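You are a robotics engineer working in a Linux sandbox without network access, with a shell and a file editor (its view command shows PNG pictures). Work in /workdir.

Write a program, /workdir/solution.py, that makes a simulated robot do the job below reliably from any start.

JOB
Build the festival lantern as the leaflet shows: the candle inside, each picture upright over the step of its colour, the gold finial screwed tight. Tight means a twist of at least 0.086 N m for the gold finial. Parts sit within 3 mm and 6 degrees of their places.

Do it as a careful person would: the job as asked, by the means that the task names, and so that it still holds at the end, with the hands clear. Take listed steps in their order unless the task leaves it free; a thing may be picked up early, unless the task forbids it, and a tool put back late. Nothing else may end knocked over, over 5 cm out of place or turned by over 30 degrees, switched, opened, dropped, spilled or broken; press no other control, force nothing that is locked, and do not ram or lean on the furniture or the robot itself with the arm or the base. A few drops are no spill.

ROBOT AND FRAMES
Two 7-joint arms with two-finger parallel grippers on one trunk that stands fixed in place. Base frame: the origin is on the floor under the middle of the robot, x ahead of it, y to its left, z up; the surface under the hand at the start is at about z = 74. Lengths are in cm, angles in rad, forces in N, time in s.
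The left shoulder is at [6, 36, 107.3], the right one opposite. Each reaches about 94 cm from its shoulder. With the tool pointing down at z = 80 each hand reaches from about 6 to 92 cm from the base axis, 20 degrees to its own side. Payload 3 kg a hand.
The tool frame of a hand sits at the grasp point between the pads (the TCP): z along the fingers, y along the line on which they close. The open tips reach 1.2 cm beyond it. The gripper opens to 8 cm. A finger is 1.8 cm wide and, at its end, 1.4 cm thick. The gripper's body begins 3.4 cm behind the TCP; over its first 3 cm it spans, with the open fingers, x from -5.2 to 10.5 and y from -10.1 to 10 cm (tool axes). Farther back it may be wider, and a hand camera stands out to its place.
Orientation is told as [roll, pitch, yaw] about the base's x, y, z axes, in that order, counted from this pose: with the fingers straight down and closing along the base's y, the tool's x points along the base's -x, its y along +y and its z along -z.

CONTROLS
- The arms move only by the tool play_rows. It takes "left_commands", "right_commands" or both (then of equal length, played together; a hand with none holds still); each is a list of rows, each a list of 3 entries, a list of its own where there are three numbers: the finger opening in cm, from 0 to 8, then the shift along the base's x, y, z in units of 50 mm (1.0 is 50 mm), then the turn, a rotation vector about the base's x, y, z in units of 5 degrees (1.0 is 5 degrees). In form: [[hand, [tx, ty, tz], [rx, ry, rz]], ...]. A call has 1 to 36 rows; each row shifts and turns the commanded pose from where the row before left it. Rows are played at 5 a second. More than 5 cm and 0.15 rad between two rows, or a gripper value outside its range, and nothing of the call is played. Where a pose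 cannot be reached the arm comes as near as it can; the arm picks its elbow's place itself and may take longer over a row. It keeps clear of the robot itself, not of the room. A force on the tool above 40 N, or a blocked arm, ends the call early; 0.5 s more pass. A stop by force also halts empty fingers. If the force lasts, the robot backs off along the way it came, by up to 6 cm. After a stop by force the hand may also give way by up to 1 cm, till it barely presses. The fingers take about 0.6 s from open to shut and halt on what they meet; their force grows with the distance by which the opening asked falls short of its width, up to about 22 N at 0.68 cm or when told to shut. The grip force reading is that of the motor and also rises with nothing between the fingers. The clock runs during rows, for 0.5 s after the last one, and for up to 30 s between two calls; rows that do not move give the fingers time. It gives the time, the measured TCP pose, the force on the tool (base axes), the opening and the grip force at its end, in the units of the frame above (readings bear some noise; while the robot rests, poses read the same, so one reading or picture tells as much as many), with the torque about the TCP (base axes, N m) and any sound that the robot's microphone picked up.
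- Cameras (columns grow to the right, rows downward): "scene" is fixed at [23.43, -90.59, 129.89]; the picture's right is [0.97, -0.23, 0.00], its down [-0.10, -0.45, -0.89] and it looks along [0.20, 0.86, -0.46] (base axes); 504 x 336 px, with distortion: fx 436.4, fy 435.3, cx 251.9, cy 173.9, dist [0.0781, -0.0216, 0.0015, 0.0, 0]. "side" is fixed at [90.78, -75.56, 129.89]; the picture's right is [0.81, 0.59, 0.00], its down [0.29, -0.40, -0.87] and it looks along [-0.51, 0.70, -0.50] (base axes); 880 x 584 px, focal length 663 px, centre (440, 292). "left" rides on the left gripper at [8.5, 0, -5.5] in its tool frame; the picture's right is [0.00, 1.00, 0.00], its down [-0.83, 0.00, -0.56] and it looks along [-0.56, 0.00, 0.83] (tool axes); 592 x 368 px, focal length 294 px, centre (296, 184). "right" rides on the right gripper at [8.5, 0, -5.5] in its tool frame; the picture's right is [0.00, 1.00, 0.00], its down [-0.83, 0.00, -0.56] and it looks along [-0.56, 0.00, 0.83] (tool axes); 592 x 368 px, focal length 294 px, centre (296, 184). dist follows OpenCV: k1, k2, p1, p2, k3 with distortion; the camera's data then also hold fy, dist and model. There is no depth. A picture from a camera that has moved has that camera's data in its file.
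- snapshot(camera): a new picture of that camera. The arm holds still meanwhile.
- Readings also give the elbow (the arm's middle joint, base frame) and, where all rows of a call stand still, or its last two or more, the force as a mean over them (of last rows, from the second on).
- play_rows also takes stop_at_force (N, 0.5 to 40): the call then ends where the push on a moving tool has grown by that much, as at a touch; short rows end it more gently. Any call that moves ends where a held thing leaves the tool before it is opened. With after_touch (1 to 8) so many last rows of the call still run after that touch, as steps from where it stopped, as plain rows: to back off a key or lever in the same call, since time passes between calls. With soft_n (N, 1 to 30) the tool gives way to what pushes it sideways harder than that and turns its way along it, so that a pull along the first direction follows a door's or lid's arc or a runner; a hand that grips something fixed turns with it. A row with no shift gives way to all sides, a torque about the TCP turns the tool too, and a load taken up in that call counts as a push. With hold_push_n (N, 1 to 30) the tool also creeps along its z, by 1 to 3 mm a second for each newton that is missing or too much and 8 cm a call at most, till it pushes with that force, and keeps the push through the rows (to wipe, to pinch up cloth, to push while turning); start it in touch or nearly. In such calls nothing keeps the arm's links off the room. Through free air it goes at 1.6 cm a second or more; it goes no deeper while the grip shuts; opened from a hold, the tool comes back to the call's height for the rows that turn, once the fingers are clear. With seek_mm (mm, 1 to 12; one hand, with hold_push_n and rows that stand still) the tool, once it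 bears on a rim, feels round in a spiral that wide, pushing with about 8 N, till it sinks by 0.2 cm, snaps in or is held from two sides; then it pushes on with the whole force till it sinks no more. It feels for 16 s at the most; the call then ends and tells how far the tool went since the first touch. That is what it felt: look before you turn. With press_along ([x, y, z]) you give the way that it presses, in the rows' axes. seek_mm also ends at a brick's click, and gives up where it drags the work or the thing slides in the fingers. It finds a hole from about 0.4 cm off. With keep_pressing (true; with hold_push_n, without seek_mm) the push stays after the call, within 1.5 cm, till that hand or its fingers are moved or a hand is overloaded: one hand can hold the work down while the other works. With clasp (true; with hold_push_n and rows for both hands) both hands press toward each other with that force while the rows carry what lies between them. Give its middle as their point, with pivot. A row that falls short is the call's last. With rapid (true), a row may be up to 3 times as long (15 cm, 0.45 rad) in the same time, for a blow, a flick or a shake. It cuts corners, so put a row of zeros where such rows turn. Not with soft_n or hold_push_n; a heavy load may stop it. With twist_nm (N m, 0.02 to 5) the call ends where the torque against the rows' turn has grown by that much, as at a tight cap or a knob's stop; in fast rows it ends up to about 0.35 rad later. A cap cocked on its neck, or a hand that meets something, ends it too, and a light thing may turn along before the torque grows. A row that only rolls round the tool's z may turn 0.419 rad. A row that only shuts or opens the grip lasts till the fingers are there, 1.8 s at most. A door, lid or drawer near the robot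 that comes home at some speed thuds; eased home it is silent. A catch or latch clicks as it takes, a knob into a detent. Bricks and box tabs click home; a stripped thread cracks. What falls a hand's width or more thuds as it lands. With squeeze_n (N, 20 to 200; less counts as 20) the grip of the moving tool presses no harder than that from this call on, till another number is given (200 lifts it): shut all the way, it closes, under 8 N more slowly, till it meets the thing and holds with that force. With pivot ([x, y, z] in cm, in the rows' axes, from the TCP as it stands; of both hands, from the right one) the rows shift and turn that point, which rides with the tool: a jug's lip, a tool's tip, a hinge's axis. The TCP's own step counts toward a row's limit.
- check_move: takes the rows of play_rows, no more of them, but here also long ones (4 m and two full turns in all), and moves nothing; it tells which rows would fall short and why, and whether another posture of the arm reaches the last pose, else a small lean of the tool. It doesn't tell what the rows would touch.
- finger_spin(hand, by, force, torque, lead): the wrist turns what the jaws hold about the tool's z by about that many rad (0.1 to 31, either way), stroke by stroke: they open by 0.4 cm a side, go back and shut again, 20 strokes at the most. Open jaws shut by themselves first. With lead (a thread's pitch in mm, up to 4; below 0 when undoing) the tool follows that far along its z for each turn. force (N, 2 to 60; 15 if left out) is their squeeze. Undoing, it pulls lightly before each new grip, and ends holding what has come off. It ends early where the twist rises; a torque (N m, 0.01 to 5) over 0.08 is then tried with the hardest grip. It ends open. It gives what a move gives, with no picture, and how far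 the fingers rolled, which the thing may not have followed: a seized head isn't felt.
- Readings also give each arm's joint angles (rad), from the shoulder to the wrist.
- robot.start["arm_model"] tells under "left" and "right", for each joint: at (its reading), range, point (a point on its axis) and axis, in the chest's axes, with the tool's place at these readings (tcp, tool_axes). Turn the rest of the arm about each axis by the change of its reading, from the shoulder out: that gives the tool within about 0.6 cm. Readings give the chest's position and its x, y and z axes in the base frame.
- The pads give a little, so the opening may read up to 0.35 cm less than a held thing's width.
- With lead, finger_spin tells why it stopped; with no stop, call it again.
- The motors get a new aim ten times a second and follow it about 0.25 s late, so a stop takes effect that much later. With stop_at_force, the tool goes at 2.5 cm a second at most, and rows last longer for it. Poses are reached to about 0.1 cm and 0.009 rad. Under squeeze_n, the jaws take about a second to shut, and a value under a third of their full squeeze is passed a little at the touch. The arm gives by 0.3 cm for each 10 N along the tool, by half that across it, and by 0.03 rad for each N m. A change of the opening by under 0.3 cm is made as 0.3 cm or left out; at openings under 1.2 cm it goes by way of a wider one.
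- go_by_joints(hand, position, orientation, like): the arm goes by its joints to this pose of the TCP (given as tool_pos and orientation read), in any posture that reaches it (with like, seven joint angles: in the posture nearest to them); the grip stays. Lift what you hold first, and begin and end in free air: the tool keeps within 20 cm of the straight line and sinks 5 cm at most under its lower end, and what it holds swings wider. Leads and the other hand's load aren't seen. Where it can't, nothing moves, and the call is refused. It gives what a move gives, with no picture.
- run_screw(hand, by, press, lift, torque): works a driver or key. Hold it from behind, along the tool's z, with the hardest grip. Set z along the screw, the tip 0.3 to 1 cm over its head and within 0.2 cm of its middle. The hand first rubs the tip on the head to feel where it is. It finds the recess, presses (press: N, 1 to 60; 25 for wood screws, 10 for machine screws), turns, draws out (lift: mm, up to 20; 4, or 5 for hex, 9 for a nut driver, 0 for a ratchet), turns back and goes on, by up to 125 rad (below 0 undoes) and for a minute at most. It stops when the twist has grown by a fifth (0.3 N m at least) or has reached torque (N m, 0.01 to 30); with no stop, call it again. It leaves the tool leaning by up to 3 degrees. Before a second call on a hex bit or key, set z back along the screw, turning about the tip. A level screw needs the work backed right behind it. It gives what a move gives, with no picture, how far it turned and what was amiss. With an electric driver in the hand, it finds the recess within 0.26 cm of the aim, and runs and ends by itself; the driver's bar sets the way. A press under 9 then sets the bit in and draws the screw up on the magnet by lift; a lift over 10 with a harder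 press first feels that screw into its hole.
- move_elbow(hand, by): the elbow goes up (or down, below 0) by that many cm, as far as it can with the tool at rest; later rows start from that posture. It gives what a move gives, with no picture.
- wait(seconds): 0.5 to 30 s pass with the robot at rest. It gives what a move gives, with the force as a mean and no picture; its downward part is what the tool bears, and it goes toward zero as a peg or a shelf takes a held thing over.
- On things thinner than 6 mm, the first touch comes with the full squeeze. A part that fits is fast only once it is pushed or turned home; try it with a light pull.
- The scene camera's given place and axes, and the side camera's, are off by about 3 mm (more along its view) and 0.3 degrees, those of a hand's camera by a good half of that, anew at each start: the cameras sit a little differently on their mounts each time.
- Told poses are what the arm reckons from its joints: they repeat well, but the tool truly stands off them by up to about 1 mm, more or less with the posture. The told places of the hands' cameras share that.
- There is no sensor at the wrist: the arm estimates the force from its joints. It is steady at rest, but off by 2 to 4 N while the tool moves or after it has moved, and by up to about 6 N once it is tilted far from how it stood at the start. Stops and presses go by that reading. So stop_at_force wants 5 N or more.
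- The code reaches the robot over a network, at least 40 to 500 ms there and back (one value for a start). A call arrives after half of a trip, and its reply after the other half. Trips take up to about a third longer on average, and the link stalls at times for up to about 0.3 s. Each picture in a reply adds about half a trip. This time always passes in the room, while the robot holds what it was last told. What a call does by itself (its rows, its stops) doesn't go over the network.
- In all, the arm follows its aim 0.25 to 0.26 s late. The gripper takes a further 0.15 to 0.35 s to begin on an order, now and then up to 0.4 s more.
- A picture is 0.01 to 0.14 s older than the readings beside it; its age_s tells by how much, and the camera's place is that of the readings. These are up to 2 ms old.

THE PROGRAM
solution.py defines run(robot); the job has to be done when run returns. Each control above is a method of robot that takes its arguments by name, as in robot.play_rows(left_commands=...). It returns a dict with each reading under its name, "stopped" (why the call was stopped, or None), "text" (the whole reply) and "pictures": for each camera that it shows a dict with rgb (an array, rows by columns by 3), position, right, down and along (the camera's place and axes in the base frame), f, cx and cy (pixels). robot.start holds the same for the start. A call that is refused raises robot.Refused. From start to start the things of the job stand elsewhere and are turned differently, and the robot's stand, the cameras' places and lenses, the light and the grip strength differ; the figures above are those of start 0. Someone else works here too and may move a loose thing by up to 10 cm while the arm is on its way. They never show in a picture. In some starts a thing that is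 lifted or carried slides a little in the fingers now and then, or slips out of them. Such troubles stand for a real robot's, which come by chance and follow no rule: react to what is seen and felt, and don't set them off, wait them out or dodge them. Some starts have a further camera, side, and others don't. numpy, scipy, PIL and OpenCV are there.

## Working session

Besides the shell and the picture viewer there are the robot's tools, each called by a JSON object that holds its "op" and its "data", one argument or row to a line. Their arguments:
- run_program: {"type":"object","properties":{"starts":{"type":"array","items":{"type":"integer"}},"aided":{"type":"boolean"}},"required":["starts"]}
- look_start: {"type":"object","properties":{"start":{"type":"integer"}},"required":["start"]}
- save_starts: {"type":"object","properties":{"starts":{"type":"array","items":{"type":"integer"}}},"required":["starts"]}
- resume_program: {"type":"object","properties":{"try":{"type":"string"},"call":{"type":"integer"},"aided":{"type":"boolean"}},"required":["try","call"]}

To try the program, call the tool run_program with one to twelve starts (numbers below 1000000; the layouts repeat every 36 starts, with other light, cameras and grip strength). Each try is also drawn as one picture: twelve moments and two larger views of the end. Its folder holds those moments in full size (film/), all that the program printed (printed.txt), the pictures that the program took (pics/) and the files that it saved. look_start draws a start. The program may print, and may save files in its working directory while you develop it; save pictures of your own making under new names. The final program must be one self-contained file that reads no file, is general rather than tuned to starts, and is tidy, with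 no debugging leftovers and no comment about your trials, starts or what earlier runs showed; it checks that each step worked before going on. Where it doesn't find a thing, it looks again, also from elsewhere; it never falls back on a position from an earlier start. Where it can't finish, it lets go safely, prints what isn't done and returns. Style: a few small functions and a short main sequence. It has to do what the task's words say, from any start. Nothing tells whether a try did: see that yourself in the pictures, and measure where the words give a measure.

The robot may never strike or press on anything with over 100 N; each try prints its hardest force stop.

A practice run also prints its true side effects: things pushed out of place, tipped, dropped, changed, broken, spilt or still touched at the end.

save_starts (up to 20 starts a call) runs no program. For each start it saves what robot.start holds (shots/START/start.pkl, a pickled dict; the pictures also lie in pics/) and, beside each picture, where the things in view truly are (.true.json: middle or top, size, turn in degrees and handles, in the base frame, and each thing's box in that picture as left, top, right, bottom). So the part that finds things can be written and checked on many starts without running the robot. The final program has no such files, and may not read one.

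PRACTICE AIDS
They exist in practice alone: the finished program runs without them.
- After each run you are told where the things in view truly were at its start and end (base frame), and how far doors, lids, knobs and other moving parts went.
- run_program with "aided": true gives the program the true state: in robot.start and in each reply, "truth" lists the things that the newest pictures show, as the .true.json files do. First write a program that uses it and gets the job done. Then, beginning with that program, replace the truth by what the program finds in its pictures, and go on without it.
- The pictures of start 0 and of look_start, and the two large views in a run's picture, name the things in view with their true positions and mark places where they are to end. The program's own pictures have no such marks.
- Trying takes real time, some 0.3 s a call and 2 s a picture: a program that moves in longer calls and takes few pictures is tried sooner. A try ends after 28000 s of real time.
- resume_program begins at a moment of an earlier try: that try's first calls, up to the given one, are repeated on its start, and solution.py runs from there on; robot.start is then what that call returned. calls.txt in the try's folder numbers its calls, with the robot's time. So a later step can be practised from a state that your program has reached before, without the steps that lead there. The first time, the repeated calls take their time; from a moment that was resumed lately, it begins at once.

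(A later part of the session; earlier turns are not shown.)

```bash
cd /workdir && cat src/3*.py
```

```text
# ---------------------------------------------------------------- moving

class Arm:
    """One arm with its gripper and camera."""

    def __init__(self, robot, side):
        self.robot, self.side, self.readings = robot, side, robot.start
        self.sign = 1 if side == 'left' else -1
        self.model = robot.start['arm_model'][side]
        self.chest = pose(robot.start['chest position'], turn_of(np.transpose(robot.start['chest axes'])))
        self.shoulder = put(self.chest, self.model['point'][1])
        self.opening = 8.0
        self.correction = np.eye(4)  # from the camera's told pose to its true one
        self.load = self.source = None  # the part in the fingers, and where it was taken
        self.grasp = self.hold = None  # the tool's pose in its frame as meant, and its pose in the tool's as seen
        self.pinch = 0  # the gap of the fingers on it

    def read(self, name):
        return np.array(self.readings[f'{self.side}_{name}'])

    def tool(self):
        turn = Rotation.from_euler('xyz', self.read('orientation')).as_rotvec()
        return pose(self.read('tool_pos'), turn) @ DOWN

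    def coordinates(self, tool):
        """Gives position, lean and yaw, the yaw unwound as the wrist can take it."""
        lean, yaw = lean_and_yaw(tool @ DOWN)
        easy = self.easy_yaw(tool[:3, 3])
        return np.r_[tool[:3, 3], lean, easy + wrap(yaw - easy)]

    def easy_yaw(self, point):
        x, y, _ = point - self.shoulder
        return np.arctan2(y, x) - self.sign * np.pi / 4

    def tool_at(self, angles):
        frame, model = self.chest, self.model
        for point, axis, angle in zip(np.array(model['point']), np.array(model['axis']), angles - model['at']):
            turned = pose(turn=axis * angle)
            frame = frame @ pose(point - put(turned, point)) @ turned
        return frame @ pose(model['tcp'], turn_of(np.transpose(model['tool_axes'])))

    def posture(self, tool):
        """Gives the joint angles that reach a pose with the elbow straight up."""
        def errors(angles):
            miss = inv(tool) @ self.tool_at(angles)
            return np.r_[miss[:3, 3], 30 * turn_of(miss), 3 * angles[2]]

        x, y, _ = tool[:3, 3] - self.shoulder
        first, limits = -self.sign * np.arctan2(y, x), np.transpose(self.model['range'])
        guess = np.clip((first, 0, 0, 2, 0, 1.1, first + self.sign * self.coordinates(tool)[6]), *limits)
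        return least_squares(errors, guess, bounds=limits, ftol=1e-4).x

    def waypoints(self, path, step, turn_step=0.12):
        frames = [path[0]]
        for a, b in zip(map(self.coordinates, path), map(self.coordinates, path[1:])):
            turn = norm(b[3:6] - a[3:6]) + abs(b[6] - a[6])
            count = int(np.ceil(max(norm(b[:3] - a[:3]) / step, turn / turn_step, 1e-6)))
            frames += [pose(c[:3], c[3:6]) @ spin(c[6]) @ DOWN for c in np.linspace(a, b, count + 1)[1:]]
        return frames

    def rows(self, path, *steps):
        frames = self.waypoints(path, *steps)
        return [[self.opening, list((b - a)[:3, 3] / 5), list(np.degrees(turn_of(b @ inv(a))) / 5)]
                for a, b in zip(frames, frames[1:])]

    def strain(self, tool):
        """Rates how awkward a pose is for the arm; above about 15 it is hardly in reach."""
        stretch = norm(self.wrist(tool) - self.shoulder)
        twist = self.coordinates(tool)[6] - self.easy_yaw(tool[:3, 3])
        excess = ((stretch - 62) / 2.2, (28 - stretch) / 3, (22 - stretch) * 2, (twist / 1.5) ** 2,
                  tilt_of(tool @ DOWN) / 0.4, (-self.sign * (tool[1, 3] + 3) - 4) / 8)
        return (np.maximum(excess, 0) ** 2).sum()

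    def wrist(self, tool):
        """Gives the middle of the wrist, which stands off the tool's axis toward the shoulder."""
        flange = put(tool, (0, 0, -20.7))
        aside = np.cross(np.cross(tool[:3, 2], self.shoulder - flange), tool[:3, 2])
        return flange + 8.8 * aside / norm(aside)

    def note(self, readings):
        """Keeps new readings, and makes sure that what was held is still there."""
        self.readings = readings
        if self.load and (self.read('finger_gap') < 0.4 * self.pinch or 'left the tool' in str(readings['stopped'])):
            part, self.load = self.load, None
            part.pose = self.tool() @ self.hold
            raise Setback(f'the {part.name} left the fingers')

    def play(self, rows, **options):
        """Plays the rows and tells whether they ran to their end."""
        for k in range(0, len(rows), 36):
            self.note(self.robot.play_rows(**{f'{self.side}_commands': rows[k:k + 36]}, **options))
            if self.readings['stopped']:
                return False
        return True

    def move(self, *path, step=4.0, start=None, **options):
        return self.play(self.rows([self.tool() if start is None else start, *path], step), **options)

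    def can_follow(self, *path):
        rows = self.rows([self.tool(), *path], 30, 0.7)
        return 'short' not in self.robot.check_move(**{f'{self.side}_commands': rows})['text']

    def straighten(self):
        """Brings the elbow back up, with the tool in its place, if it has drifted out to the side."""
        tool = self.tool()
        across = np.cross(self.wrist(tool) - self.shoulder, (0, 0, 1))
        if abs((self.read('elbow') - self.shoulder) @ across) > 5 * norm(across):
            with suppress(self.robot.Refused):
                self.note(self.robot.go_by_joints(
                    hand=self.side, position=self.read('tool_pos').tolist(),
                    orientation=self.read('orientation').tolist(), like=self.posture(tool).tolist()))

    def grip(self, opening):
        self.opening = opening
        self.play([[opening, [0, 0, 0], [0, 0, 0]]] * 2)

    def press(self):
        self.play([[self.opening, [0, 0, 0], [0, 0, 0]]] * 8, hold_push_n=10, press_along=[0, 0, -1])

    def drag(self, *path):
        """Presses the fingertips on something and slides it along a level path, feeling for it anew now and then."""
        for k in range(0, len(path) - 1, 3):
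            self.move(up(-0.6) @ path[k], step=0.2, stop_at_force=6)
            sunk = up((self.tool() - path[k])[2, 3] - 0.35)
            if not self.move(*(sunk @ tool for tool in path[k:k + 4]), step=0.3, stop_at_force=22):
                break
        self.move(up(4) @ self.tool(), step=1)

    def trace(self, start, path):
        """Goes gently through openings and poses, and tells whether nothing was in the way."""
        rows = []
        for opening, tool in path:
            self.opening = opening
            rows += self.rows([start, tool], 0.45)
            start = tool
        return self.play(rows, stop_at_force=25)

    def screw(self, twist):
        """Turns what stands between the fingers clockwise, stroke by stroke; gives why it stopped, if it did."""
        self.readings = self.robot.finger_spin(hand=self.side, by=25, force=15, torque=twist, lead=1)
        return self.readings['stopped']

    def look(self):
        picture = self.robot.snapshot(camera=self.side)['pictures'][self.side]
        return View(picture, float(self.read('finger_gap')), self.correction)

    def calibrate(self):
        self.correction = find_correction(self.look(), float(self.read('finger_gap')))


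def camera_at(point, yaw, slant):
    """Gives the tool pose that puts the camera at point, its view slant off the vertical."""
    tool = spin(yaw) @ pitch(np.arcsin(-MOUNT[0, 2]) - slant) @ DOWN
    return pose(point - tool[:3, :3] @ MOUNT[:3, 3]) @ tool


def hand_boxes(opening):
    """Gives boxes (lowest and highest corner) that hold the hand, in the tool's frame; a narrow gap counts as solid."""
    half, inner = opening / 2, opening / 2 * (opening > 2.5)
    return np.array([[(-1, inner, -1), (1, half + 1.45, 1.2)], [(-1, -half - 1.45, -1), (1, -inner, 1.2)],
                     [(-1.2, inner, -3.4), (1.2, half + 2.7, -1)], [(-1.2, -half - 2.7, -3.4), (1.2, -inner, -1)],
                     [(-3.1, -10.2, -12), (3.1, 10.2, -3.4)], [(-5.2, -1.8, -12), (10.5, 1.8, -3.5)],
                     [(-7, -7, -32), (7, 7, -12)]])


class Room:
    """What a hand has to keep clear of: points on the edges of things, and balls (x, y, z, radius) for the rest."""

    def __init__(self, board, things, arms, wall):
        self.board = board
        self.points = np.vstack([put(thing.pose, thing.shape.wire) for thing in (board, *things)])
        feet = [(*arm.shoulder[:2], z, 7.5) for arm in arms for z in np.linspace(TABLE, arm.shoulder[2], 9)]
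        self.balls = np.array([(50, wall + 9998, 90, 10000), *feet])

    def floor(self, points):
        """Gives the height of the board or the table under each point."""
        over = abs(put(inv(self.board.pose), points)) < self.board.shape.high
        return np.where(over[..., 0] & over[..., 1], BOARD, TABLE)

    def on_board(self, tool):
        """Tells whether the tips of the shut fingers are over the board."""
        return self.floor(put(tool, 1.2 - 2.4 * CUBE)).min() == BOARD

    def headroom(self, arm, tool, boxes):
        """Gives the least distance from the wrist and from boxes that ride on the tool to the things and the floor."""
        corners, wrist = put(tool, np.where(CUBE[:, None], boxes[:, 1], boxes[:, 0])), arm.wrist(tool)
        near = self.points[((self.points > corners.min((0, 1)) - 2) & (self.points < corners.max((0, 1)) + 8)).all(1)]
        return min(distances(put(inv(tool), near), boxes).min(initial=9), (corners[..., 2] - self.floor(corners)).min(),
                   norm(near - wrist, axis=1).min(initial=wrist[2] - BOARD) - 7.5)

    def effort(self, arm, tools, opening):
        """Rates how awkward and how cramped these poses are; infinite if one of them won't do."""
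        strain, boxes, gap = max(map(arm.strain, tools)), hand_boxes(opening), np.inf
        for tool in tools:
            if strain > 25 or gap < 0.2:
                break
            to_balls = distances(put(inv(tool), self.balls[:, :3]), boxes) - self.balls[:, 3]
            gap = min(gap, self.headroom(arm, tool, boxes), to_balls.min())
        return np.inf if strain > 25 or gap < 0.2 else strain + 4 * max(1.2 - gap, 0)


CUBE = np.array(list(product((False, True), repeat=3)))


def distances(points, boxes):
    """Gives the distance from each point to the nearest of the boxes."""
    outside = np.maximum(np.maximum(boxes[:, :1] - points, points - boxes[:, 1:]), 0)
    return np.sqrt(np.einsum('bpk,bpk->bp', outside, outside).min(0))
```

```bash
cd /workdir && sed -n 1,460p src/4*.py
```

```text
# ---------------------------------------------------------------- the job

TRIES = 12
TWIST = 0.15  # N m, safely over the 0.086 that count as tight
HOVER = 0.6  # how far above its first contact a part is lined up
FIRM = np.array([0.2, 0.2, 0.08, 0.003, 0.003, 0.03])  # spread of a part that stands in the lantern
LEANING = np.array([0.08, 0.08, 0.03, 0.01, 0.01, 0.04])  # spread of a post about its foot
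GRIPPED = np.array([0.15, 0.08, 0.3, 0.008, 0.012, 0.008])  # spread of a part in the fingers
PITCHES = (0, -0.13, 0.13, -0.26, 0.26, -0.42, 0.42)  # of the hand against the part's axis
SCOOP = 0.66  # lean of the hand when its lower finger gets under the rim of a lying panel
SKIM = 0.12  # how far that finger stays over the floor, on which it would stick
BITE = 3.0  # how far the fingertips reach past the rim in the end
ASTRIDE = 1.5  # opening of the fingers when they run along a panel
LOOKOUTS = (((-17, 19, 0, 0.1), (-9, 19, 0, 0.5)),  # x and y from the plinth, yaw and slant of the left camera
            ((-10, 32, -QUARTER, 0.45), (10, 20, -QUARTER, 0.45)),
            ((-16, 12, 0, 0.4), (3, 30, -1.2, 0.35)))


def backed(tool, distance):
    return tool @ up(-distance)


def at_height(tool, height):
    return up(max(height - tool[2, 3], 0)) @ tool


def apart(a, b):
    """Gives the distance and the angle between two poses."""
    return norm((a - b)[:3, 3]), norm(turn_of(inv(a) @ b))


def line(*corners):
    """Gives points along straight legs, about a finger's width apart."""
    legs = [np.linspace(a, b, 2 + int(norm(np.subtract(b, a)) / 1.5))[1:] for a, b in pairwise(corners)]
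    return np.vstack([corners[0], *legs])


def variants(part):
    return [spin(2 * np.pi * k / part.turns) for k in range(part.turns)]


def clear_of_palm(part, grasp):
    return backed(grasp, max(-2.8 - put(inv(grasp), part.shape.corners)[:, 2].min(), 0))


def grasp_of(part, angle, aside=0):
    """Gives the tool's pose in the part's frame, pitched by angle."""
    height = part.grip + (2.7 if part.thin else 0.7) * abs(np.sin(angle))
    return clear_of_palm(part, pose((aside, 0, height)) @ pitch(angle) @ DOWN)


def ways_to(part, places):
    """Gives the grasps that bring a standing part to one of the places, each with its goals and a cost."""
    goals = [place @ turn for place in places for turn in variants(part)]
    return [(grasp_of(part, angle, aside), goals, 15 * abs(angle) + 3 * abs(aside))
            for aside in ((0, -2.3, 2.3) if part.thin else (0,)) for angle in PITCHES]


def rackings(panel):
    """Gives the stances in which a panel may be let go in a slot, each with a cost for how it ends.

    Next best to upright is with its top away from the robot, since a hand can stand it up from there.
    """
    ends = [turn @ pitch(k * QUARTER) for turn, k in product(variants(panel), range(4))]
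    return [(panel.resting(end @ pitch(skew), 0.5), 60 * tilt_of(end) - 25 * end[0, 2] + 15 * abs(skew))
            for end, skew in product(ends, (0, -0.42, 0.42))]


def ways_to_rack(panel, slots):
    """Gives grasps all round a panel's rim, with the goals at which it stands in a slot, at best upright."""
    ways, half = [], panel.shape.high - panel.shape.middle
    others = [slot for slot in slots if norm(slot[:2, 3] - panel.middle()[:2]) > 2]
    stances = [(stance, slots if stance[:3, 2] @ panel.pose[:3, 2] < 0.85 else others, cost)
               for stance, cost in rackings(panel)]
    for x, z, angle, inset in product(*[(-1, -0.5, 0, 0.5, 1)] * 2, np.arange(16) * np.pi / 8, (1.8, 0.9)):
        grasp = clear_of_palm(panel, pose(panel.shape.middle + (half - inset) * (x, 0, z)) @ pitch(angle) @ DOWN)
        depth = (half - abs(grasp[:3, 3] - panel.shape.middle))[::2].min()
        if max(abs(x), abs(z)) == 1 and 0.8 < depth < 1.9:
            ways += [(grasp, [slot @ stance for slot in places], cost + 12 * (1.8 - depth))
                     for stance, places, cost in stances if tilt_of(stance @ grasp @ DOWN) < 0.9]
    return ways


def least_height(lean):
    """Gives how high over the floor the TCP of a leaning hand has to be."""
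    return 1.2 * np.cos(lean) + abs(np.sin(lean)) + 0.45


def ways_upright(part, spots):
    """Gives the grasps for a lying part, each with the goals at which it stands or falls upright and a cost."""
    ways, floor = [], part.corners()[:, 2].min()
    for end, waist, lean, side in product(part.ends, part.waists, (0.8, 0.6, 0.4, 0.2, 0), (0, np.pi)):
        angle = tilt_of(part.pose @ end) - lean
        rise = max(floor + least_height(lean) - put(part.pose @ end, (0, 0, waist))[2], 0)
        grasp = pose((-rise, 0, waist)) @ pitch(-angle) @ spin(side) @ DOWN
        tilt = 0 if part.name == 'post' else max(angle - (0.8 if side else 0.43), 0)
        stance = part.resting(pitch(tilt), 0)
        stance = up(max(least_height(angle - tilt) - (stance @ grasp)[2, 3], 0)) @ stance @ inv(end)
        goals = [spot @ spin(k * np.pi / 6) @ stance for spot in spots for k in range(12)]
        if tilt < 0.75:
            ways.append((end @ grasp, goals, 25 * tilt + 3 * tilt_of(end)))
    return ways


def ways_aside(part, spots):
    """Gives grasps from above, turned any way, that carry a lying part as it lies to one of the spots."""
    ways, floor = [], part.corners()[:, 2].min()
    heading = np.arctan2(part.pose[1, 2], part.pose[0, 2])
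    stance = part.resting(pose(turn=turn_of(part.pose)), 0)
    goals = [spot @ spin(k * np.pi / 3) @ stance for spot in spots for k in range(6)]
    heights = (1.3, 3.7, 6.2, 8.7, 11.1) if part.name == 'post' else (0.4 * part.shape.high[2],)
    for height, yaw, angle in product(heights, np.arange(16) * np.pi / 8, (0, 0.35, -0.35, 0.7, -0.7)):
        point = at_height(pose(put(part.pose, (0, 0, height))), floor + least_height(angle))
        grasp = inv(part.pose) @ point @ spin(heading + yaw) @ pitch(angle) @ DOWN
        if part.span(grasp) < 6:
            ways.append((grasp, goals, 35 + 3 * part.span(grasp)))
    return ways


def face_of(panel):
    """Gives the frame in the middle of a lying panel with z up and y toward its top."""
    return spin(np.pi * (panel.pose[2, 1] > 0)) @ pose(panel.shape.middle) @ roll(QUARTER)


def hinge_of(panel, rim):
    """Gives the frame under a lying panel's rim (0 is its foot) with y across the panel, and how far it is across."""
    length = (panel.shape.high - panel.shape.low)[0 if rim % 2 else 2]
    return face_of(panel) @ spin(rim * QUARTER) @ pose((0, -length / 2, -THICKNESS / 2)), length


def scooping(hinge, length, side, room, count):
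    """Gives the openings and tool poses that take up a lying panel, count of them for each stage, if any.

    The lower finger gets under the rim across from the hinge and raises it, always pushing a little,
    till the panel, with its hinge on the floor, is as steep as the fingers. These then slide on over it and close in.
    """
    (x, y, z), rim = hinge[:3, 1], put(hinge, (0, length, 0))
    slope = np.arcsin(min((rim[2] - room.floor(hinge[:3, 3])) / length, 1))
    level = pose(rim) @ spin(np.arctan2(-x, y)) @ roll(slope) @ pose((0, -length, 0)) @ roll(-slope)
    bite = min((rim[2] - room.floor(rim) - 1.4 * np.sin(SCOOP) - SKIM) / np.cos(SCOOP), 0.8)
    if bite < 0.05 or abs(hinge[2, 0]) > 0.3 or slope > 0.9:
        return []
    steep = max(QUARTER - SCOOP + 0.1, slope + 0.3)
    stages = [(-1, slope, bite, 8), (0.4, slope, bite, 8), (1.5, slope + 0.3, bite, 8),
              (2.2, steep, bite, 8), (2.2, steep, BITE, 8), (2.2, steep, BITE, 1.3)]
    steps, path = [np.linspace(a, b, count + 1)[1:] for a, b in pairwise(stages)], []
    for push, rise, reach, gap in np.vstack([stages[0], *steps]):
        rim = level @ pose((0, -push, 0)) @ roll(rise) @ pose((0, length, 0)) @ roll(-rise)
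        path.append((gap, rim @ roll(-SCOOP) @ pose((0, -gap / 2, 1.2 - reach)) @ spin(side) @ DOWN))
    return path


def scooped(panel, rim, side):
    """Gives the grasp that scooping about a rim ends in."""
    hinge, length = hinge_of(panel, rim)
    return hinge @ pose((0, length + 1.2 - BITE, THICKNESS / 2)) @ roll(-QUARTER) @ spin(side) @ DOWN


def ploughing(straight, leaning, heading):
    """Gives the ends of a stroke astride of a straight panel that slides a leaning one along it, if they touch."""
    x, y, z = straight.pose[:3, 1] * np.sign(straight.pose[:3, 1] @ (leaning.middle() - straight.middle()))
    plane = pose(straight.middle()) @ spin(np.arctan2(-x, y))
    way = np.sign(plane[:3, 0] @ heading)
    own, other = (put(inv(plane) @ part.pose, part.shape.wire) * (way, 1, 1) for part in (straight, leaning))
    height = max(own[:, 2].max(), other[:, 2].max()) - 2.6
    face = own[own[:, 2] > height - 1.2, 1].max(initial=-1)
    near = other[(other[:, 1] < face + 1.4) & (other[:, 2] > height - 0.8) & (abs(other[:, 0]) < 6), 0]
    if abs(z) > 0.17 or not len(near):
        return []
    ends = min(own[:, 0].min(), other[:, 0].min()) - 2, max(near.min() + 0.6, own[:, 0].min() + 2.8)
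    return [plane @ pose((way * x, face + 0.15 - ASTRIDE / 2, height)) for x in ends]


def brinks(board, panel, flat):
    """Gives the shifts that make a panel that lies flat jut over the board's edge, and the way in which it juts."""
    half = board.shape.high
    edges = [((side * half[0], y, 0), (side, 0, 0)) for side, y in product((-1, 1), range(-30, 31, 2))]
    edges += [((x, -half[1], 0), (0, -1, 0)) for x in range(-12, 3, 2)]
    for (point, outward), rim in product(edges, range(4)):
        hinge, length = hinge_of(panel, rim)
        across = (flat @ hinge)[:3, 1]
        if across @ board.pose[:3, :3] @ outward > 0.68:
            yield put(board.pose, point) - put(flat @ hinge, (0, 0.71 * length, 0)), rim, across


def tidy_pose(part):
    """Stands a part that is nearly upright straight, and turns a leaning round one so that a grasp is level."""
    lean, yaw = lean_and_yaw(part.pose)
    if norm(lean) < (0.08 if part.turns == ROUND else 0.025):
        lean = np.zeros(3)
    if part.turns == ROUND and lean.any():
        yaw += wrap(np.arctan2(-lean[0], lean[1]) - yaw, 2 * np.pi / part.turns)
    part.pose = pose(part.middle(), lean) @ spin(yaw) @ pose(-part.shape.middle)


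class Job:
    def __init__(self, robot):
        self.robot = robot
        self.arms = [Arm(robot, 'left'), Arm(robot, 'right')]
        self.board, self.plinth, self.parts = make_kit()
        self.leaflet, self.wall = Part('leaflet', leaflet_shape()), None
        self.lookouts = cycle(LOOKOUTS)
        self.tried = Counter()  # how often each part was gone for by each arm in each way
        self.tight = False

    def scene(self):
        return [part for part in (self.plinth, *self.parts) if part.pose is not None]

    def built(self):
        """Gives the parts that make up the lantern so far, but for one that may stand high on its thread."""
        return [self.plinth, *(part for part in self.parts if part.seated and not part.thread)]

    def due(self):
        """Gives the parts that the leaflet's next step still needs; those that have failed again and again go last."""
        loose = [part for part in self.parts if not part.seated]
        return sorted((part for part in loose if part.step == loose[0].step), key=lambda part: self.tried[part] // 2)

    def lantern(self):
        return Part('lantern', joined(*self.built()), pose=self.plinth.pose)

    # ------------------------------------------------------------ getting about

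    def room(self, *skip):
        things = [self.leaflet, *(part for part in self.scene() if part not in skip)]
        return Room(self.board, things, self.arms, self.wall)

    def park(self, but=None):
        """Takes the arms out of the way."""
        for arm in self.arms:
            spot = pose((48, 42 * arm.sign - 4, 117)) @ DOWN
            if arm is not but and apart(arm.tool(), spot)[0] > 2:
                self.cross(arm, spot)

    def travel(self, arm, goal):
        self.park(but=arm)
        self.cross(arm, goal)

    def reach(self, arm, goal):
        self.travel(arm, goal)
        if apart(arm.tool(), goal)[0] > 1:
            raise Setback(f'the {arm.side} arm falls short of its aim')

    def route(self, arm, goal):
        """Gives the corners of the lowest safe way across to above the goal; the hand turns away from the wall."""
        start, boxes = arm.tool(), hand_boxes(8)
        if self.board.pose is None:
            return start, goal
        if arm.load:
            held = put(arm.hold, arm.load.shape.corners)
            boxes = np.vstack([boxes, [[held.min(0), held.max(0) + (0, 0, 0.7)]]])
        room = self.room(arm.load)
        for height in [*np.arange(goal[2, 3], 116, 1.5), 116]:
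            ends = at_height(start, height), at_height(goal, height)
            leg = ends[0], *(pose((0, min(self.wall - 13 - end[1, 3], 0), 0)) @ end for end in ends), ends[1]
            if all(room.headroom(arm, tool, boxes) > 1.8 for tool in arm.waypoints(leg, 2, 0.2)):
                break
        return leg

    def cross(self, arm, goal):
        """Goes up, across, and gently down to the goal."""
        arrived = arm.move(*self.route(arm, goal), step=3 if arm.load else 4)
        arm.straighten()
        if not arrived or (apart(arm.tool(), goal)[0] > 0.4 and not arm.move(goal, step=1.5)):
            raise Setback(f'the {arm.side} arm was stopped on its way')

    # ------------------------------------------------------------ finding things

    def survey(self):
        """Looks over the table, each time from other spots, and finds the lantern and the loose parts."""
        views = []
        centre = (55, 0) if self.plinth.pose is None else self.plinth.pose[:2, 3]
        for arm, (x, y, yaw, slant) in product(self.arms, next(self.lookouts)):
            spot = np.clip(centre[0] + x, 34, 72), np.clip(centre[1] + y * arm.sign, -44, 36), 118
            arm.opening = 8
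            self.travel(arm, camera_at(spot, yaw * arm.sign, slant))
            views.append(arm.look())
        if self.board.pose is None:
            self.find_surroundings(views)
        self.find_lantern(views)
        self.find_loose([part for part in self.parts if not part.seated], views)
        fitted = [part for part in self.parts if part.seated]
        for part in fitted:
            share, length = outline_match(part, views, self.scene(), (True, 0.4, 4))
            part.seated = share > 0.3 or length < 30
        self.find_loose([part for part in fitted if not part.seated], views)
        self.pair_posts()

    def find_surroundings(self, views):
        if find_board(self.board, views) < 0.3:
            self.board.pose = None
            raise Setback('the board is not to be seen')
        self.leaflet.pose, self.wall = find_leaflet(self.board, views), find_wall(self.board, views)

    def find_lantern(self, views):
        lantern, before = self.lantern(), self.plinth.pose
        score = search(lantern, views, [])
        unmoved = before is not None and max(apart(before, lantern.pose)) < 1
        if score < (0.4 if unmoved else 0.7):
            raise Setback('the lantern is not to be seen')
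        self.move_lantern(lantern.pose)

    def move_lantern(self, place):
        for part in self.parts:
            if part.seated:
                part.pose = place @ inv(self.plinth.pose) @ part.pose
        self.plinth.pose = place

    def find_loose(self, parts, views):
        for part in sorted(parts, key=lambda part: -part.shape.high[:2].min()):
            before = part.pose
            if search(part, views, self.scene(), hints=self.free_slots(part) if part.thin else ()) < 0.9:
                part.pose = before

    def pair_posts(self):
        """Gives each free corner the standing post that is as far to the left among the others."""
        posts = [part for part in self.scene() if part.name == 'post' and part.home is None]
        places = sorted((post.pose for post in posts), key=lambda place: place[1, 3])
        for post, place in zip(sorted(posts, key=lambda post: self.seat_of(post)[1, 3]), places):
            post.pose = place

    def free_spots(self, part, keep_free):
        """Gives a few bare spots on the board, well away from tall things and not far from the part."""
        grid = np.mgrid[-14:15:2, -34:35:2, :1].reshape(3, -1).T
        spots, points = put(self.board.pose, grid), self.room(part).points
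        points = np.vstack([points[points[:, 2] > BOARD + 0.05], *keep_free])
        gaps = abs(spots[:, None, :2] - points[:, :2]).max(2) - part.shape.high[0]
        room = (gaps - 0.7 * (points[:, 2] - BOARD)).min(1).clip(None, 6)
        costs = 0.08 * norm(spots - part.middle(), axis=1) + (abs(grid) - (10, 30, 0)).clip(0).sum(1) - room
        chosen = []
        for k in np.argsort(costs):
            if len(chosen) < 4 and gaps[k].min() > 0.5 and all(norm(spots[k] - other) > 7 for other in chosen):
                chosen.append(spots[k])
        return [pose(spot) for spot in chosen]

    def free_slots(self, panel):
        points = np.vstack([put(part.pose, part.shape.wire) for part in self.scene() if part is not panel])
        slots = [self.board.pose @ slot for slot in SLOTS]
        return [slot for slot in slots if not (abs(put(inv(slot), points)[:, :2]) < (4.6, 1)).all(1).any()]

    def look_from_two_sides(self, arm, hover):
        room, views = self.room(), []
        asides = {y: up(2) @ hover @ pose((0, y * arm.sign, 0)) for y in (-7, 7, -4, 4)}
        best = min(asides, key=lambda y: room.effort(arm, [asides[y]], 8) - abs(y))
        for tool in (asides[best], hover):
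            self.travel(arm, tool)
            views.append(arm.look())
        return views

    def look_for(self, arm, part, hover):
        """Measures a loose part from beside and from where the hand hovers, and gives the views."""
        before, views = part.pose, self.look_from_two_sides(arm, hover)
        if search(part, views, self.scene(), part.middle()) < 0.9:
            part.pose, part.seated = None, False
            raise Setback(f'the {part.name} is not where it was')
        tidy_pose(part)
        part.pose = min((part.pose @ turn for turn in variants(part)), key=lambda frame: apart(frame, before)[1])
        return views

    def locate(self, arm, part, hover):
        """Measures a loose part and tells whether it is as was thought."""
        before = part.pose
        self.look_for(arm, part, hover)
        distance, angle = apart(part.pose, before)
        return distance < 0.8 and angle < (0.1 if part.lies() else 0.3)

    def viewpoint(self, part, place):
        """Gives an arm and its pose for a close look at a part at this place."""
        room, options = self.room(), []
        middle, face = put(place, part.shape.middle), place[:3, 1] * part.thin
        for arm, yaw, slant, distance in product(self.arms, np.arange(12) * np.pi / 6, (0.1, 0.4, 0.7), (21, 27)):
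            along = (camera_at(np.zeros(3), yaw, slant) @ MOUNT)[:3, 2]
            tool = camera_at(middle - distance * along, yaw, slant)
            options.append((room.effort(arm, [tool], 8) + distance / 3 - 15 * abs(along @ face), arm, tool))
        return min(options, key=lambda option: option[0])[1:]

    def inspect(self, part):
        """Looks closely at a part that has been astray, to learn how it lies and which end of a panel is its top."""
        arm, tool = self.viewpoint(part, part.pose)
        arm.opening = 8
        views = self.look_for(arm, part, tool)
        if part.thin:
            fit(self.board, views, self.scene(), (0.3, 0.3, 0.02, 0.001, 0.001, 0.004), OUTLINE[-1:] + DETAIL)
            self.board.pose = levelled(self.board.pose, BOARD)
            find_top(part, views, self.scene())

    def measure_lantern(self, views, part):
        """Makes sure that the lantern is still there, and updates its pose and that of what the part rests on."""
        lantern, built = self.lantern(), self.built()
        rest = [other for other in self.scene() if other not in built]
        fit(lantern, views, rest, FIRM)
        share, length = outline_match(lantern, views, rest)
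        if share < 0.4 and length > 60:
            raise Setback('the lantern is not where it was')
        if part.covers and any(arm.load for arm in self.arms):
            return
        self.move_lantern(lantern.pose)
        for other in part.rests_on:
            spread = LEANING if other.name == 'post' else FIRM
            if outline_match(other, views, self.scene())[1] > 15:
                fit(other, views, self.scene(), spread, OUTLINE[-2:] + DETAIL, lantern.pose @ other.seat, np.eye(4))
                if outline_match(other, views, self.scene())[0] < 0.35:
                    raise Setback(f'a {other.name} is out of its place')

    def seat_of(self, part):
        """Gives where the part belongs, going by the tops of what it rests on."""
        seat = self.plinth.pose @ part.seat
        if not part.rests_on:
            return seat
        tops = [pyramid('', (1, other.shape.high[2]))[0][1] for other in part.rests_on]
        meant = np.vstack([put(self.plinth.pose @ other.seat, top) for other, top in zip(part.rests_on, tops)])
        found = np.vstack([put(other.pose, top) for other, top in zip(part.rests_on, tops)])
        a, b = meant - meant.mean(0), found - found.mean(0)
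        angle = np.arctan2(np.cross(a, b)[:, 2].sum(), (a * b)[:, :2].sum())
        return pose(found.mean(0)) @ spin(angle) @ pose(-meant.mean(0)) @ seat

    def sits(self, part, views):
        """Tells whether the views show the part in its seat, or somewhere on its thread, and if so updates its pose."""
        before, play = part.pose, 0.7 * part.thread
        part.pose = seat = up(play) @ self.seat_of(part)
        fit(part, views, self.scene(), (0.15, 0.15, 0.15 + play, 0.02, 0.02, 0.05))
        x, y, z = part.middle() - put(seat, part.shape.middle)
        share, length = outline_match(part, views, self.scene())
        shows = (share > 0.4 or length < 20) and outline_match(part, views, self.scene(), (False, 0, 1))[0] > 0.45
        if shows and norm((x, y, max(abs(z) - play, 0))) < 0.45 and apart(seat, part.pose)[1] < 0.09:
            return True
        part.pose = before
        return False

    def confirm(self, arm, part, hover):
        """Makes sure from two sides that the part is in its seat."""
        views = self.look_from_two_sides(arm, hover)
        self.measure_lantern(views, part)
        part.seated = self.sits(part, views)
        if not part.seated:
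            raise Setback(f'the {part.name} does not sit in its place')

    def fell_home(self, part):
        """Tells whether a part that got lost, or that was last seen over its seat, is in it."""
        seat = self.seat_of(part)
        if part.home is not None and (part.pose is None or norm((part.pose - seat)[:2, 3]) < 3):
            arm, tool = self.viewpoint(part, seat)
            with suppress(Setback):
                self.confirm(arm, part, tool)
        return part.seated

    # ------------------------------------------------------------ taking things

    def plan(self, part, ways):
        """Chooses an arm, a grasp and one of its goals, if any will do, and turns the part's frame to suit."""
        room, options = self.room(part), []

        def effort(arm, place, grasp, rise):
            tool = place @ grasp
            tools = tool, backed(tool, 4), backed(tool, 8), up(5) @ tool, up(rise) @ tool
            return room.effort(arm, tools, part.span(grasp) + 2)

        for k, (grasp, goals, cost) in sorted(enumerate(ways), key=lambda entry: entry[1][2]):
            if sum(option[0] < cost + 5 for option in options) > 20:
```

```bash
cd /workdir && sed -n 461,920p src/4*.py
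```

```text
                break
            for arm in self.arms:
                takes = [(effort(arm, part.pose @ turn, grasp, 12), turn) for turn in variants(part)]
                takes = [(take, turn) for take, turn in takes if take < np.inf]
                gives = [(effort(arm, goal, grasp, part.depth + 3), goal) for goal in goals if takes]
                options += [(take + give + cost + 2 * self.tried[part, arm, k], arm, k, turn, goal)
                            for (take, turn), (give, goal) in product(takes, gives) if give < np.inf]
        for _, arm, k, turn, goal in sorted(options, key=lambda option: option[0])[:20]:
            grasp = ways[k][0]
            take, give = part.pose @ turn @ grasp, goal @ grasp
            self.park(but=arm)
            if arm.can_follow(*self.route(arm, backed(take, 7)), take, up(12) @ take, up(part.depth + 3) @ give, give):
                self.tried[part, arm, k] += 1
                part.pose = part.pose @ turn
                return arm, grasp, goal
        return None

    def enclose(self, arm, part, grasp):
        """Goes down round the part, makes sure that it is still there and centres the fingers on it."""
        self.reach(arm, backed(part.pose @ grasp, 6))
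        arm.grip(part.span(grasp) + 2)
        tool = arm.tool()
        for attempt in range(4):
            arm.move(part.pose @ grasp, start=tool, step=0.4, stop_at_force=10)
            view = arm.look()
            tool = view.tool
            fit(part, [view], self.scene(), FIRM)
            if outline_match(part, [view], self.scene())[0] < 0.3:
                break
            tidy_pose(part)
            if (abs((inv(tool) @ part.pose @ grasp)[:3, 3]) < (0.2, 0.06 + 0.04 * attempt, 0.2)).all():
                return
        self.let_go(arm, part, grasp)
        raise Setback(f'the fingers do not get round the {part.name}')

    def pick(self, arm, part, grasp):
        """Takes a part, and takes it anew if it slides down in the fingers as they rise."""
        for last in (False, False, True):
            self.enclose(arm, part, grasp)
            self.lift(arm, part, grasp)
            if last or (arm.tool() - part.pose @ grasp)[2, 3] < 0.6:
                break
            self.lower(arm, arm.tool(), arm.source @ inv(arm.hold))
            part.pose = arm.source
            self.let_go(arm, part, grasp)

    def lift(self, arm, part, grasp):
        """Shuts the fingers, makes sure that they have the part and nothing else, and raises it a little."""
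        arm.grip(0)
        arm.pinch, span = arm.read('finger_gap'), part.span(grasp)
        if not max((0.3 if part.lies() else 0.6) * span - 0.1, 0.1) < arm.pinch < 1.1 * span + 0.2:
            self.let_go(arm, part, grasp)
            raise Setback(f'the fingers missed the {part.name}')
        arm.load, arm.source, arm.grasp, arm.hold = part, part.pose, grasp, inv(grasp)
        part.seated, part.home = False, part.pose if part.home is None else part.home
        arm.move(up(2) @ arm.tool(), step=0.7)
        self.measure_hold(arm)

    def let_go(self, arm, part, grasp):
        arm.load = None
        arm.grip(part.span(grasp) + 2)
        arm.move(backed(arm.tool(), 6), step=1.5)

    def measure_hold(self, arm):
        """Takes a picture and finds in it how the part sits in the fingers, in which it may have slid down."""
        view, part, scene, results = arm.look(), arm.load, self.scene(), []
        for sag in np.arange(0, 2.5, 0.6):
            part.pose = up(-sag) @ view.tool @ inv(arm.grasp)
            stretch = fit(part, [view], scene, GRIPPED, OUTLINE + CREASES + DETAIL, pivot=arm.grasp)
            match = sum(outline_match(part, [view], scene, stage)[0] for stage in ((True, 0, 2), (False, 0, 1)))
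            results.append((match - 0.02 * (stretch ** 2 + sag), part.pose))
        part.pose = max(results, key=lambda result: result[0])[1]
        arm.hold = inv(view.tool) @ part.pose
        return view

    # ------------------------------------------------------------ putting things

    def line_up(self, arm, turn):
        """Brings the held part over its seat, turned so; gives the tool's pose as it is and as it should be."""
        part = arm.load
        rise = up(part.depth + HOVER)
        aside = pose((0, -4 * part.thin, 1.8))  # clear of the step of its colour, and of the seat if it has slid
        self.reach(arm, rise @ self.seat_of(part) @ aside @ turn @ inv(arm.hold))
        view = self.measure_hold(arm)
        for attempt in range(8):
            part.pose = view.tool @ arm.hold
            if attempt < 3:
                self.measure_lantern([view], part)
            goal = rise @ self.seat_of(part) @ turn
            if part.turns == ROUND:
                goal = goal @ spin(lean_and_yaw(inv(goal) @ part.pose)[1])
            shift, angle = (goal - part.pose)[:3, 3], apart(goal, part.pose)[1]
            if abs(shift[:2]).max() < 0.045 + 0.01 * attempt and angle < 0.012 and abs(shift[2]) < 0.2:
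                return view.tool, pose(shift) @ view.tool
            arm.move((goal @ inv(part.pose) if angle > 0.007 else pose(shift)) @ view.tool, start=view.tool, step=0.5)
            view = arm.look()
        raise Setback(f'the {part.name} cannot be lined up')

    def find_grooves(self, arm, start, above):
        """Starts a panel between its posts and sways it, so that a post that rides on its edge drops on."""
        entered = up(-HOVER - 2) @ above
        if arm.move(entered, start=start, step=0.25, stop_at_force=8):
            arm.move(*(entered @ pose((0, y, 0)) for y in (0.3, -0.3, 0)), start=entered, step=0.07, stop_at_force=8)
        return arm.look().tool

    def lower(self, arm, start, end):
        """Goes down to the end pose or till something bears, and gives how much of the way is left."""
        if start[2, 3] - end[2, 3] > 4:
            if not arm.move(up(2) @ end, start=start, step=0.3, stop_at_force=8):
                return arm.tool()[2, 3] - end[2, 3]
            start = arm.look().tool
        arm.move(up(-0.1) @ end, start=start, step=0.15, stop_at_force=8)
        return arm.tool()[2, 3] - end[2, 3]

    def on_thread(self, arm):
        """Tells by a light pull whether the held part has caught its thread: the blue roofs then come along."""
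        low = high = arm.look()
        for _ in range(4):
            if (high.tool - low.tool)[2, 3] < 0.3:
                arm.move(up(0.3) @ arm.tool(), step=0.15)
                high = arm.look()
        if caught := drift(low, high, 'blue') < 2:
            self.lower(arm, high.tool, low.tool)
        return caught

    def insert(self, arm, turn):
        part = arm.load
        for ahead in (0, 0, 0.15, -0.15, 0):  # along the camera's view, where it judges least well
            start, above = self.line_up(arm, turn @ pose((ahead, 0, 0)))
            if part.thin:
                start = self.find_grooves(arm, start, above)
            end = up(part.slide + part.thread - HOVER - part.depth) @ above
            if self.lower(arm, start, end) < 0.45 and part.snug:
                arm.press()
            short = arm.tool()[2, 3] - end[2, 3]
            if short < 0.2 or (self.on_thread(arm) if part.thread else short < 0.3):
                return
            arm.move(above, step=0.5)
        raise Setback(f'the {part.name} does not go in')

    def check_seated(self, arm, part):
        part.pose = self.seat_of(part)
        part.seated = self.sits(part, [arm.look()])
        if not part.seated:
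            self.confirm(arm, part, arm.tool())

    def set_down(self, arm, place):
        """Stands the held part at a place, feeling for the slot if that is in a rack, and lets go."""
        part = arm.load
        self.reach(arm, up(2.5) @ place @ inv(arm.hold))
        self.measure_hold(arm)
        for aside in (0, 0.12, -0.12, 0.24, -0.24, 0):
            end = place @ inv(arm.hold) @ pose((0, aside, 0))
            arm.move(up(1.8) @ end, step=0.5)
            if self.lower(arm, arm.look().tool, end) < 0.5 or not part.racked:
                break
        part.pose = arm.tool() @ arm.hold
        self.let_go(arm, part, arm.grasp)

    # ------------------------------------------------------------ parts that have gone astray

    def shift(self, part, keep_free=()):
        """Brings a part to where it stands upright, or at least free; tells whether a hand can do that."""
        if part.thin:
            ways = ways_to_rack(part, self.free_slots(part))
        else:
            spots = self.free_spots(part, keep_free)
            ways = (ways_upright if part.lies() else ways_to)(part, spots)
            ways += ways_aside(part, spots) if part.lies() or part.turns == ROUND else []
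        if not (plan := self.plan(part, ways)):
            return False
        arm, grasp, goal = plan
        if self.locate(arm, part, backed(part.pose @ grasp, 7)):
            self.pick(arm, part, grasp)
            self.set_down(arm, goal)
            if part.name == 'post' and part.pose[2, 2] < -0.5:
                part.pose = part.pose @ part.ends[1]
        return True

    def movable(self, part):
        return [other for other in self.scene()[1:] if other is not part and not other.seated and not other.thin]

    def make_room(self, part):
        """Takes the loose thing away that crowds a part most; tells whether there is one that can be taken."""
        def crowding(other):
            corners = other.corners()
            return (0.7 * (corners[:, 2] - BOARD) - norm(corners[:, :2] - part.middle()[:2], axis=1)).max()

        crowd = sorted(self.movable(part), key=crowding, reverse=True)
        return any(self.shift(other, [part.middle() + (0, 0, 10)]) for other in crowd if crowding(other) > -6)

    def separate(self, panel):
        """Slides one of two panels that lean together along the other, so that it juts; tells whether it could."""
        def off_slot(part):
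            slots = put(inv(part.pose) @ self.board.pose, [put(slot, (0, 0, 1)) for slot in SLOTS])
            return abs(slots[:, 1]).min() + 5 * abs(part.pose[2, 1])

        for other in [other for other in self.scene() if other.thin and not other.seated and other is not panel]:
            pair = sorted((panel, other), key=off_slot)
            room, stroke = self.room(*pair), ploughing(*pair, self.board.pose[:3, 0])
            options = [(room.effort(arm, [end @ spin(side) @ DOWN for end in stroke], ASTRIDE), arm, side)
                       for arm, side in product(self.arms, (0, np.pi)) if stroke]
            if options and np.isfinite((best := min(options, key=lambda option: option[0]))[0]):
                self.plough(*best[1:], *pair)
                return True
        return False

    def plough(self, arm, side, straight, leaning):
        arm.opening = ASTRIDE
        self.reach(arm, up(5) @ ploughing(straight, leaning, self.board.pose[:3, 0])[0] @ spin(side) @ DOWN)
        view = arm.look()
        fit(straight, [view], self.scene(), (0.1, 0.2, 0.1, 0.03, 0.003, 0.01))
        if stroke := [end @ spin(side) @ DOWN for end in ploughing(straight, leaning, self.board.pose[:3, 0])]:
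            arm.move(*stroke, start=view.tool, step=0.3, stop_at_force=12)
            arm.move(backed(arm.tool(), 6), step=1)
        self.inspect(straight)
        self.inspect(leaning)

    def ways_into_rack(self, arm, panel, grasp):
        """Gives the goals at which an arm with this grasp can stand a panel in a slot, with their costs, best first."""
        room, options = self.room(panel), []
        for slot, (stance, cost) in product(self.free_slots(panel), rackings(panel)):
            tool = slot @ stance @ grasp
            options.append((cost + room.effort(arm, [tool, backed(tool, 6), up(5) @ tool], 2.3), slot @ stance))
        return sorted((option for option in options if np.isfinite(option[0])), key=lambda option: option[0])

    def scoops(self, panel):
        """Gives the arms, hinge rims and sides with which a panel, once scooped up, can be racked, and their costs."""
        return [(cost / 12 + 3 * self.tried[panel, arm, rim, side], arm, rim, side)
                for arm, rim, side in product(self.arms, range(4), (0, np.pi))
                for cost, _ in self.ways_into_rack(arm, panel, scooped(panel, rim, side))[:1]]

    @staticmethod
    def scoops_at(panel, place, room, scoops):
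        """Gives those of the scoops that will do for a panel that lies at this place, the easiest first."""
        options = []
        for cost, arm, rim, side in scoops:
            hinge, length = hinge_of(panel, rim)
            path = scooping(place @ hinge, length, side, room, 1)
            efforts = list(takewhile(np.isfinite, (room.effort(arm, [up(0.2) @ tool], gap) for gap, tool in path)))
            if path and len(efforts) == len(path):
                options.append((cost + max(efforts), arm, rim, side))
        return sorted(options, key=lambda option: option[0])

    def scoop(self, panel):
        """Takes up a lying panel by a rim that has room under it, and racks it; tells whether there is such a rim."""
        room = self.room(panel)
        for _, arm, rim, side in self.scoops_at(panel, panel.pose, room, self.scoops(panel)):
            self.tried[panel, arm, rim, side] += 1
            hinge, length = hinge_of(panel, rim)
            path = scooping(panel.pose @ hinge, length, side, room, 8)
            self.park(but=arm)
            if arm.can_follow(*self.route(arm, up(2.5) @ path[0][1]), *(tool for _, tool in path[::8])):
                self.get_under(arm, panel, path)
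                self.lift(arm, panel, scooped(panel, rim, side))
                self.rack(arm)
                return True
        return False

    def get_under(self, arm, panel, path):
        """Feels for the floor with the lower finger, and follows the path just over it."""
        arm.opening, start = path[0]
        self.reach(arm, up(2.5) @ start)
        touched = not arm.move(up(-0.8) @ start, start=arm.look().tool, step=0.2, stop_at_force=6)
        tool = arm.look().tool
        rise = up(max((tool - start)[2, 3] + SKIM, -0.2) if touched else 0)
        if rise[2, 3] > 0.6 or not arm.trace(tool, [(gap, rise @ goal) for gap, goal in path]):
            arm.move(backed(arm.tool(), 3), step=0.5)
            raise Setback(f'the fingers do not get under the {panel.name}')

    def rack(self, arm):
        """Stands the held panel in a slot, as near to upright as the hand can."""
        arm.source = None
        for _, goal in self.ways_into_rack(arm, arm.load, arm.grasp):
            if arm.can_follow(*self.route(arm, up(2.5) @ goal @ arm.grasp), goal @ arm.grasp):
                return self.set_down(arm, goal)
        raise Setback(f'no slot can take the {arm.load.name}')

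    def in_track(self, panel, flat, track):
        """Gives for each thing how deep a flat panel runs into it on a track of shifts."""
        face, half, depths = flat @ face_of(panel), (panel.shape.high - panel.shape.middle)[::2], {}
        for thing in {self.board, *self.scene()} - {panel}:
            points = put(inv(face) @ thing.pose, thing.shape.wire)
            points = points[abs(points[:, 2] - 0.8) < 0.85, :2]
            depth = (half - abs(points - (track @ face[:3, :2])[:, None])).min(2)
            depths[thing] = depth[:, depth[0] < 0].max(initial=0)
        return depths

    def tracks_to_brink(self, panel, flat):
        """Gives the best tracks to where a flat panel can be scooped, each with its cost and what has to stay free."""
        movable, scoops, tracks = self.movable(panel), self.scoops(panel), []
        room = self.room(panel, *movable)
        for shift, rim, across in brinks(self.board, panel, flat):
            by_rim = [way for way in scoops if way[2] == rim and 0.7 < norm(shift) < 32]
            for cost, *_ in self.scoops_at(panel, pose(shift) @ flat, room, by_rim)[:1]:
                for bend in shift * ((0.5, 0.5, 0), (0.1, 0.9, 0), (0.9, 0.1, 0)):
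                    track, lane = line((0, 0, 0), bend, shift), line((0, 0, 0), bend, shift, shift + 10 * across)
                    jam = sum(min(3 * depth, 10) if thing in movable else 40 * depth
                              for thing, depth in self.in_track(panel, flat, lane).items())
                    tracks.append((cost + len(track) / 2 + jam, track, lane))
        return sorted(tracks, key=lambda entry: entry[0])[:12]

    def clear_lane(self, panel, flat, lane):
        """Takes a loose thing out of the lane that a panel has to slide along; tells whether it did."""
        depths, outline = self.in_track(panel, flat, lane), put(flat, panel.shape.wire)[::3]
        return any(self.shift(other, [outline + shift for shift in lane[::2]])
                   for other in self.movable(panel) if depths[other] > 0.5)

    def drag(self, panel):
        """Slides a lying panel toward the board's edge, as far as the hand has room; tells whether there is a way."""
        face = levelled(panel.pose @ face_of(panel), BOARD + THICKNESS / 2)
        flat, room, options = face @ inv(face_of(panel)), self.room(panel), []
        tracks = self.tracks_to_brink(panel, flat) if abs(panel.pose[2, 1]) > 0.8 else []
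        if tracks and self.clear_lane(panel, flat, tracks[0][2]):
            return True
        holds = [face @ pose((x, y, 1.6)) @ spin(k * np.pi / 6) @ DOWN
                 for x, y, k in product((-2.8, 0, 2.8), (-3.6, 0, 3.6), range(12))]
        for (cost, track, _), arm, (k, hold) in product(tracks, self.arms, enumerate(holds)):
            tools = list(takewhile(room.on_board, (pose(shift) @ hold for shift in track)))
            efforts = list(takewhile(lambda effort: effort < 18, (room.effort(arm, [tool], 0) for tool in tools)))
            if len(efforts) >= min(4, len(track)):
                cost += max(efforts) + norm((hold - face)[:2, 3]) / 2 + 8 * np.sqrt(len(track) - len(efforts))
                options.append((cost + 5 * self.tried[panel, 'drag', k // 12], arm, k, tools[:len(efforts)]))
        if not options:
            return False
        _, arm, k, tools = min(options, key=lambda option: option[0])
        self.tried[panel, 'drag', k // 12] += 1
        arm.opening = 0
        self.reach(arm, at_height(up(2) @ tools[0], panel.corners()[:, 2].max() + 2))
        arm.drag(*tools)
        panel.pose = tools[-1] @ inv(tools[0]) @ flat
        return True

    def retrieve(self, part):
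        """Does one thing that helps with a part that no hand can take straight to its seat."""
        remedies = [self.shift, *(self.separate, self.scoop, self.drag) * part.thin, self.make_room]
        if not any(remedy(part) for remedy in remedies):
            raise Setback(f'no hand can take the {part.name}')

    # ------------------------------------------------------------ the steps

    def take_back(self, part):
        """Returns a part to where it came from, as what it rests on has to be fitted anew."""
        plan = self.plan(part, ways_to(part, [part.home]))
        if not plan:
            raise Setback(f'no hand can take the {part.name} out again')
        arm, grasp, goal = plan
        self.locate(arm, part, backed(part.pose @ grasp, 7))
        self.pick(arm, part, grasp)
        arm.move(up(part.depth) @ arm.tool(), step=0.7)
        self.set_down(arm, goal)

    def approach(self, part):
        """Plans how to fit a part and brings the hand over it; gives the arm, the grasp and the turn in the seat."""
        for _ in range(8):
            if part.home is not None or tilt_of(part.pose) > 0.15:
                self.inspect(part)
            seat = up(part.slide + 0.5) @ self.seat_of(part)
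            plan = not part.lies() and self.plan(part, ways_to(part, [seat]))
            if not plan:
                self.retrieve(part)
                continue
            arm, grasp, goal = plan
            if part.covers:
                self.travel(arm, up(part.depth + HOVER) @ goal @ grasp)
                self.measure_lantern([arm.look()], part)
            if self.locate(arm, part, backed(part.pose @ grasp, 7)):
                return arm, grasp, inv(seat) @ goal
        raise Setback(f'the {part.name} cannot be brought to stand free')

    def install(self, part):
        self.tried[part] += 1
        if self.fell_home(part):
            return
        if part.pose is None:
            raise Setback(f'the {part.name} is not to be seen')
        arm, grasp, turn = self.approach(part)
        self.pick(arm, part, grasp)
        self.insert(arm, turn)
        self.let_go(arm, part, grasp)
        self.check_seated(arm, part)

    def tighten(self, finial):
        """Screws the finial down till the twist rises, and makes sure that it has come home."""
        arm, grasp = min(product(self.arms, (turn @ grasp_of(finial, 0) for turn in variants(finial))),
                         key=lambda option: option[0].strain(finial.pose @ option[1]))
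        self.confirm(arm, finial, backed(finial.pose @ grasp, 5))
        tidy_pose(finial)
        self.enclose(arm, finial, up(-0.1) @ grasp)
        stopped = None
        for _ in range(5):
            stopped = stopped or arm.screw(TWIST)
        self.let_go(arm, finial, grasp)
        if 'twist' not in (stopped or ''):
            raise Setback('the finial does not get tight')
        self.confirm(arm, finial, arm.tool())
        if (finial.pose - self.seat_of(finial))[2, 3] > 0.35:
            raise Setback('the finial has not come home')
        self.tight = True

    def free_hands(self):
        """Puts what is held back, or failing that, lowers it till it bears and lets go."""
        for arm in self.arms:
            if arm.load and arm.source is not None:
                with suppress(Setback):
                    self.set_down(arm, arm.source)
            if part := arm.load:
                self.lower(arm, arm.tool(), up(TABLE - arm.tool()[2, 3]) @ arm.tool())
                part.pose = arm.tool() @ arm.hold
                self.let_go(arm, part, arm.grasp)

    def carry_on(self):
        """Takes stock, and does in the leaflet's order what is still to do."""
        self.free_hands()
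        for _ in LOOKOUTS:
            self.survey()
            if all(part.pose is not None for part in self.parts):
                break
        for part in reversed(self.parts):
            if part.seated and not all(other.seated for other in part.rests_on):
                self.take_back(part)
        while due := self.due():
            self.install(due[0])
        self.tighten(self.parts[-1])

    def attempt(self, step):
        """Runs a step and tells whether it went through."""
        try:
            step()
        except (Setback, ValueError, self.robot.Refused) as setback:
            print(f'Setback: {setback}.')
            return False
        return True

    def get_ready(self):
        for arm in self.arms:
            arm.calibrate()
            arm.move(at_height(arm.tool(), 110))

    def report(self):
        missing = ', '.join(part.name for part in self.parts if not part.seated)
        if missing:
            print(f'Not done: these parts are not in their places: {missing}.')
        print('The lantern is built and the finial is tight.' if self.tight else 'Not done: the finial is not tight.')


def run(robot):
    job = Job(robot)
    job.attempt(job.get_ready)
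    for _ in range(TRIES):
        if job.attempt(job.carry_on):
            break
    job.attempt(job.free_hands)
    job.attempt(job.park)
    job.report()
```

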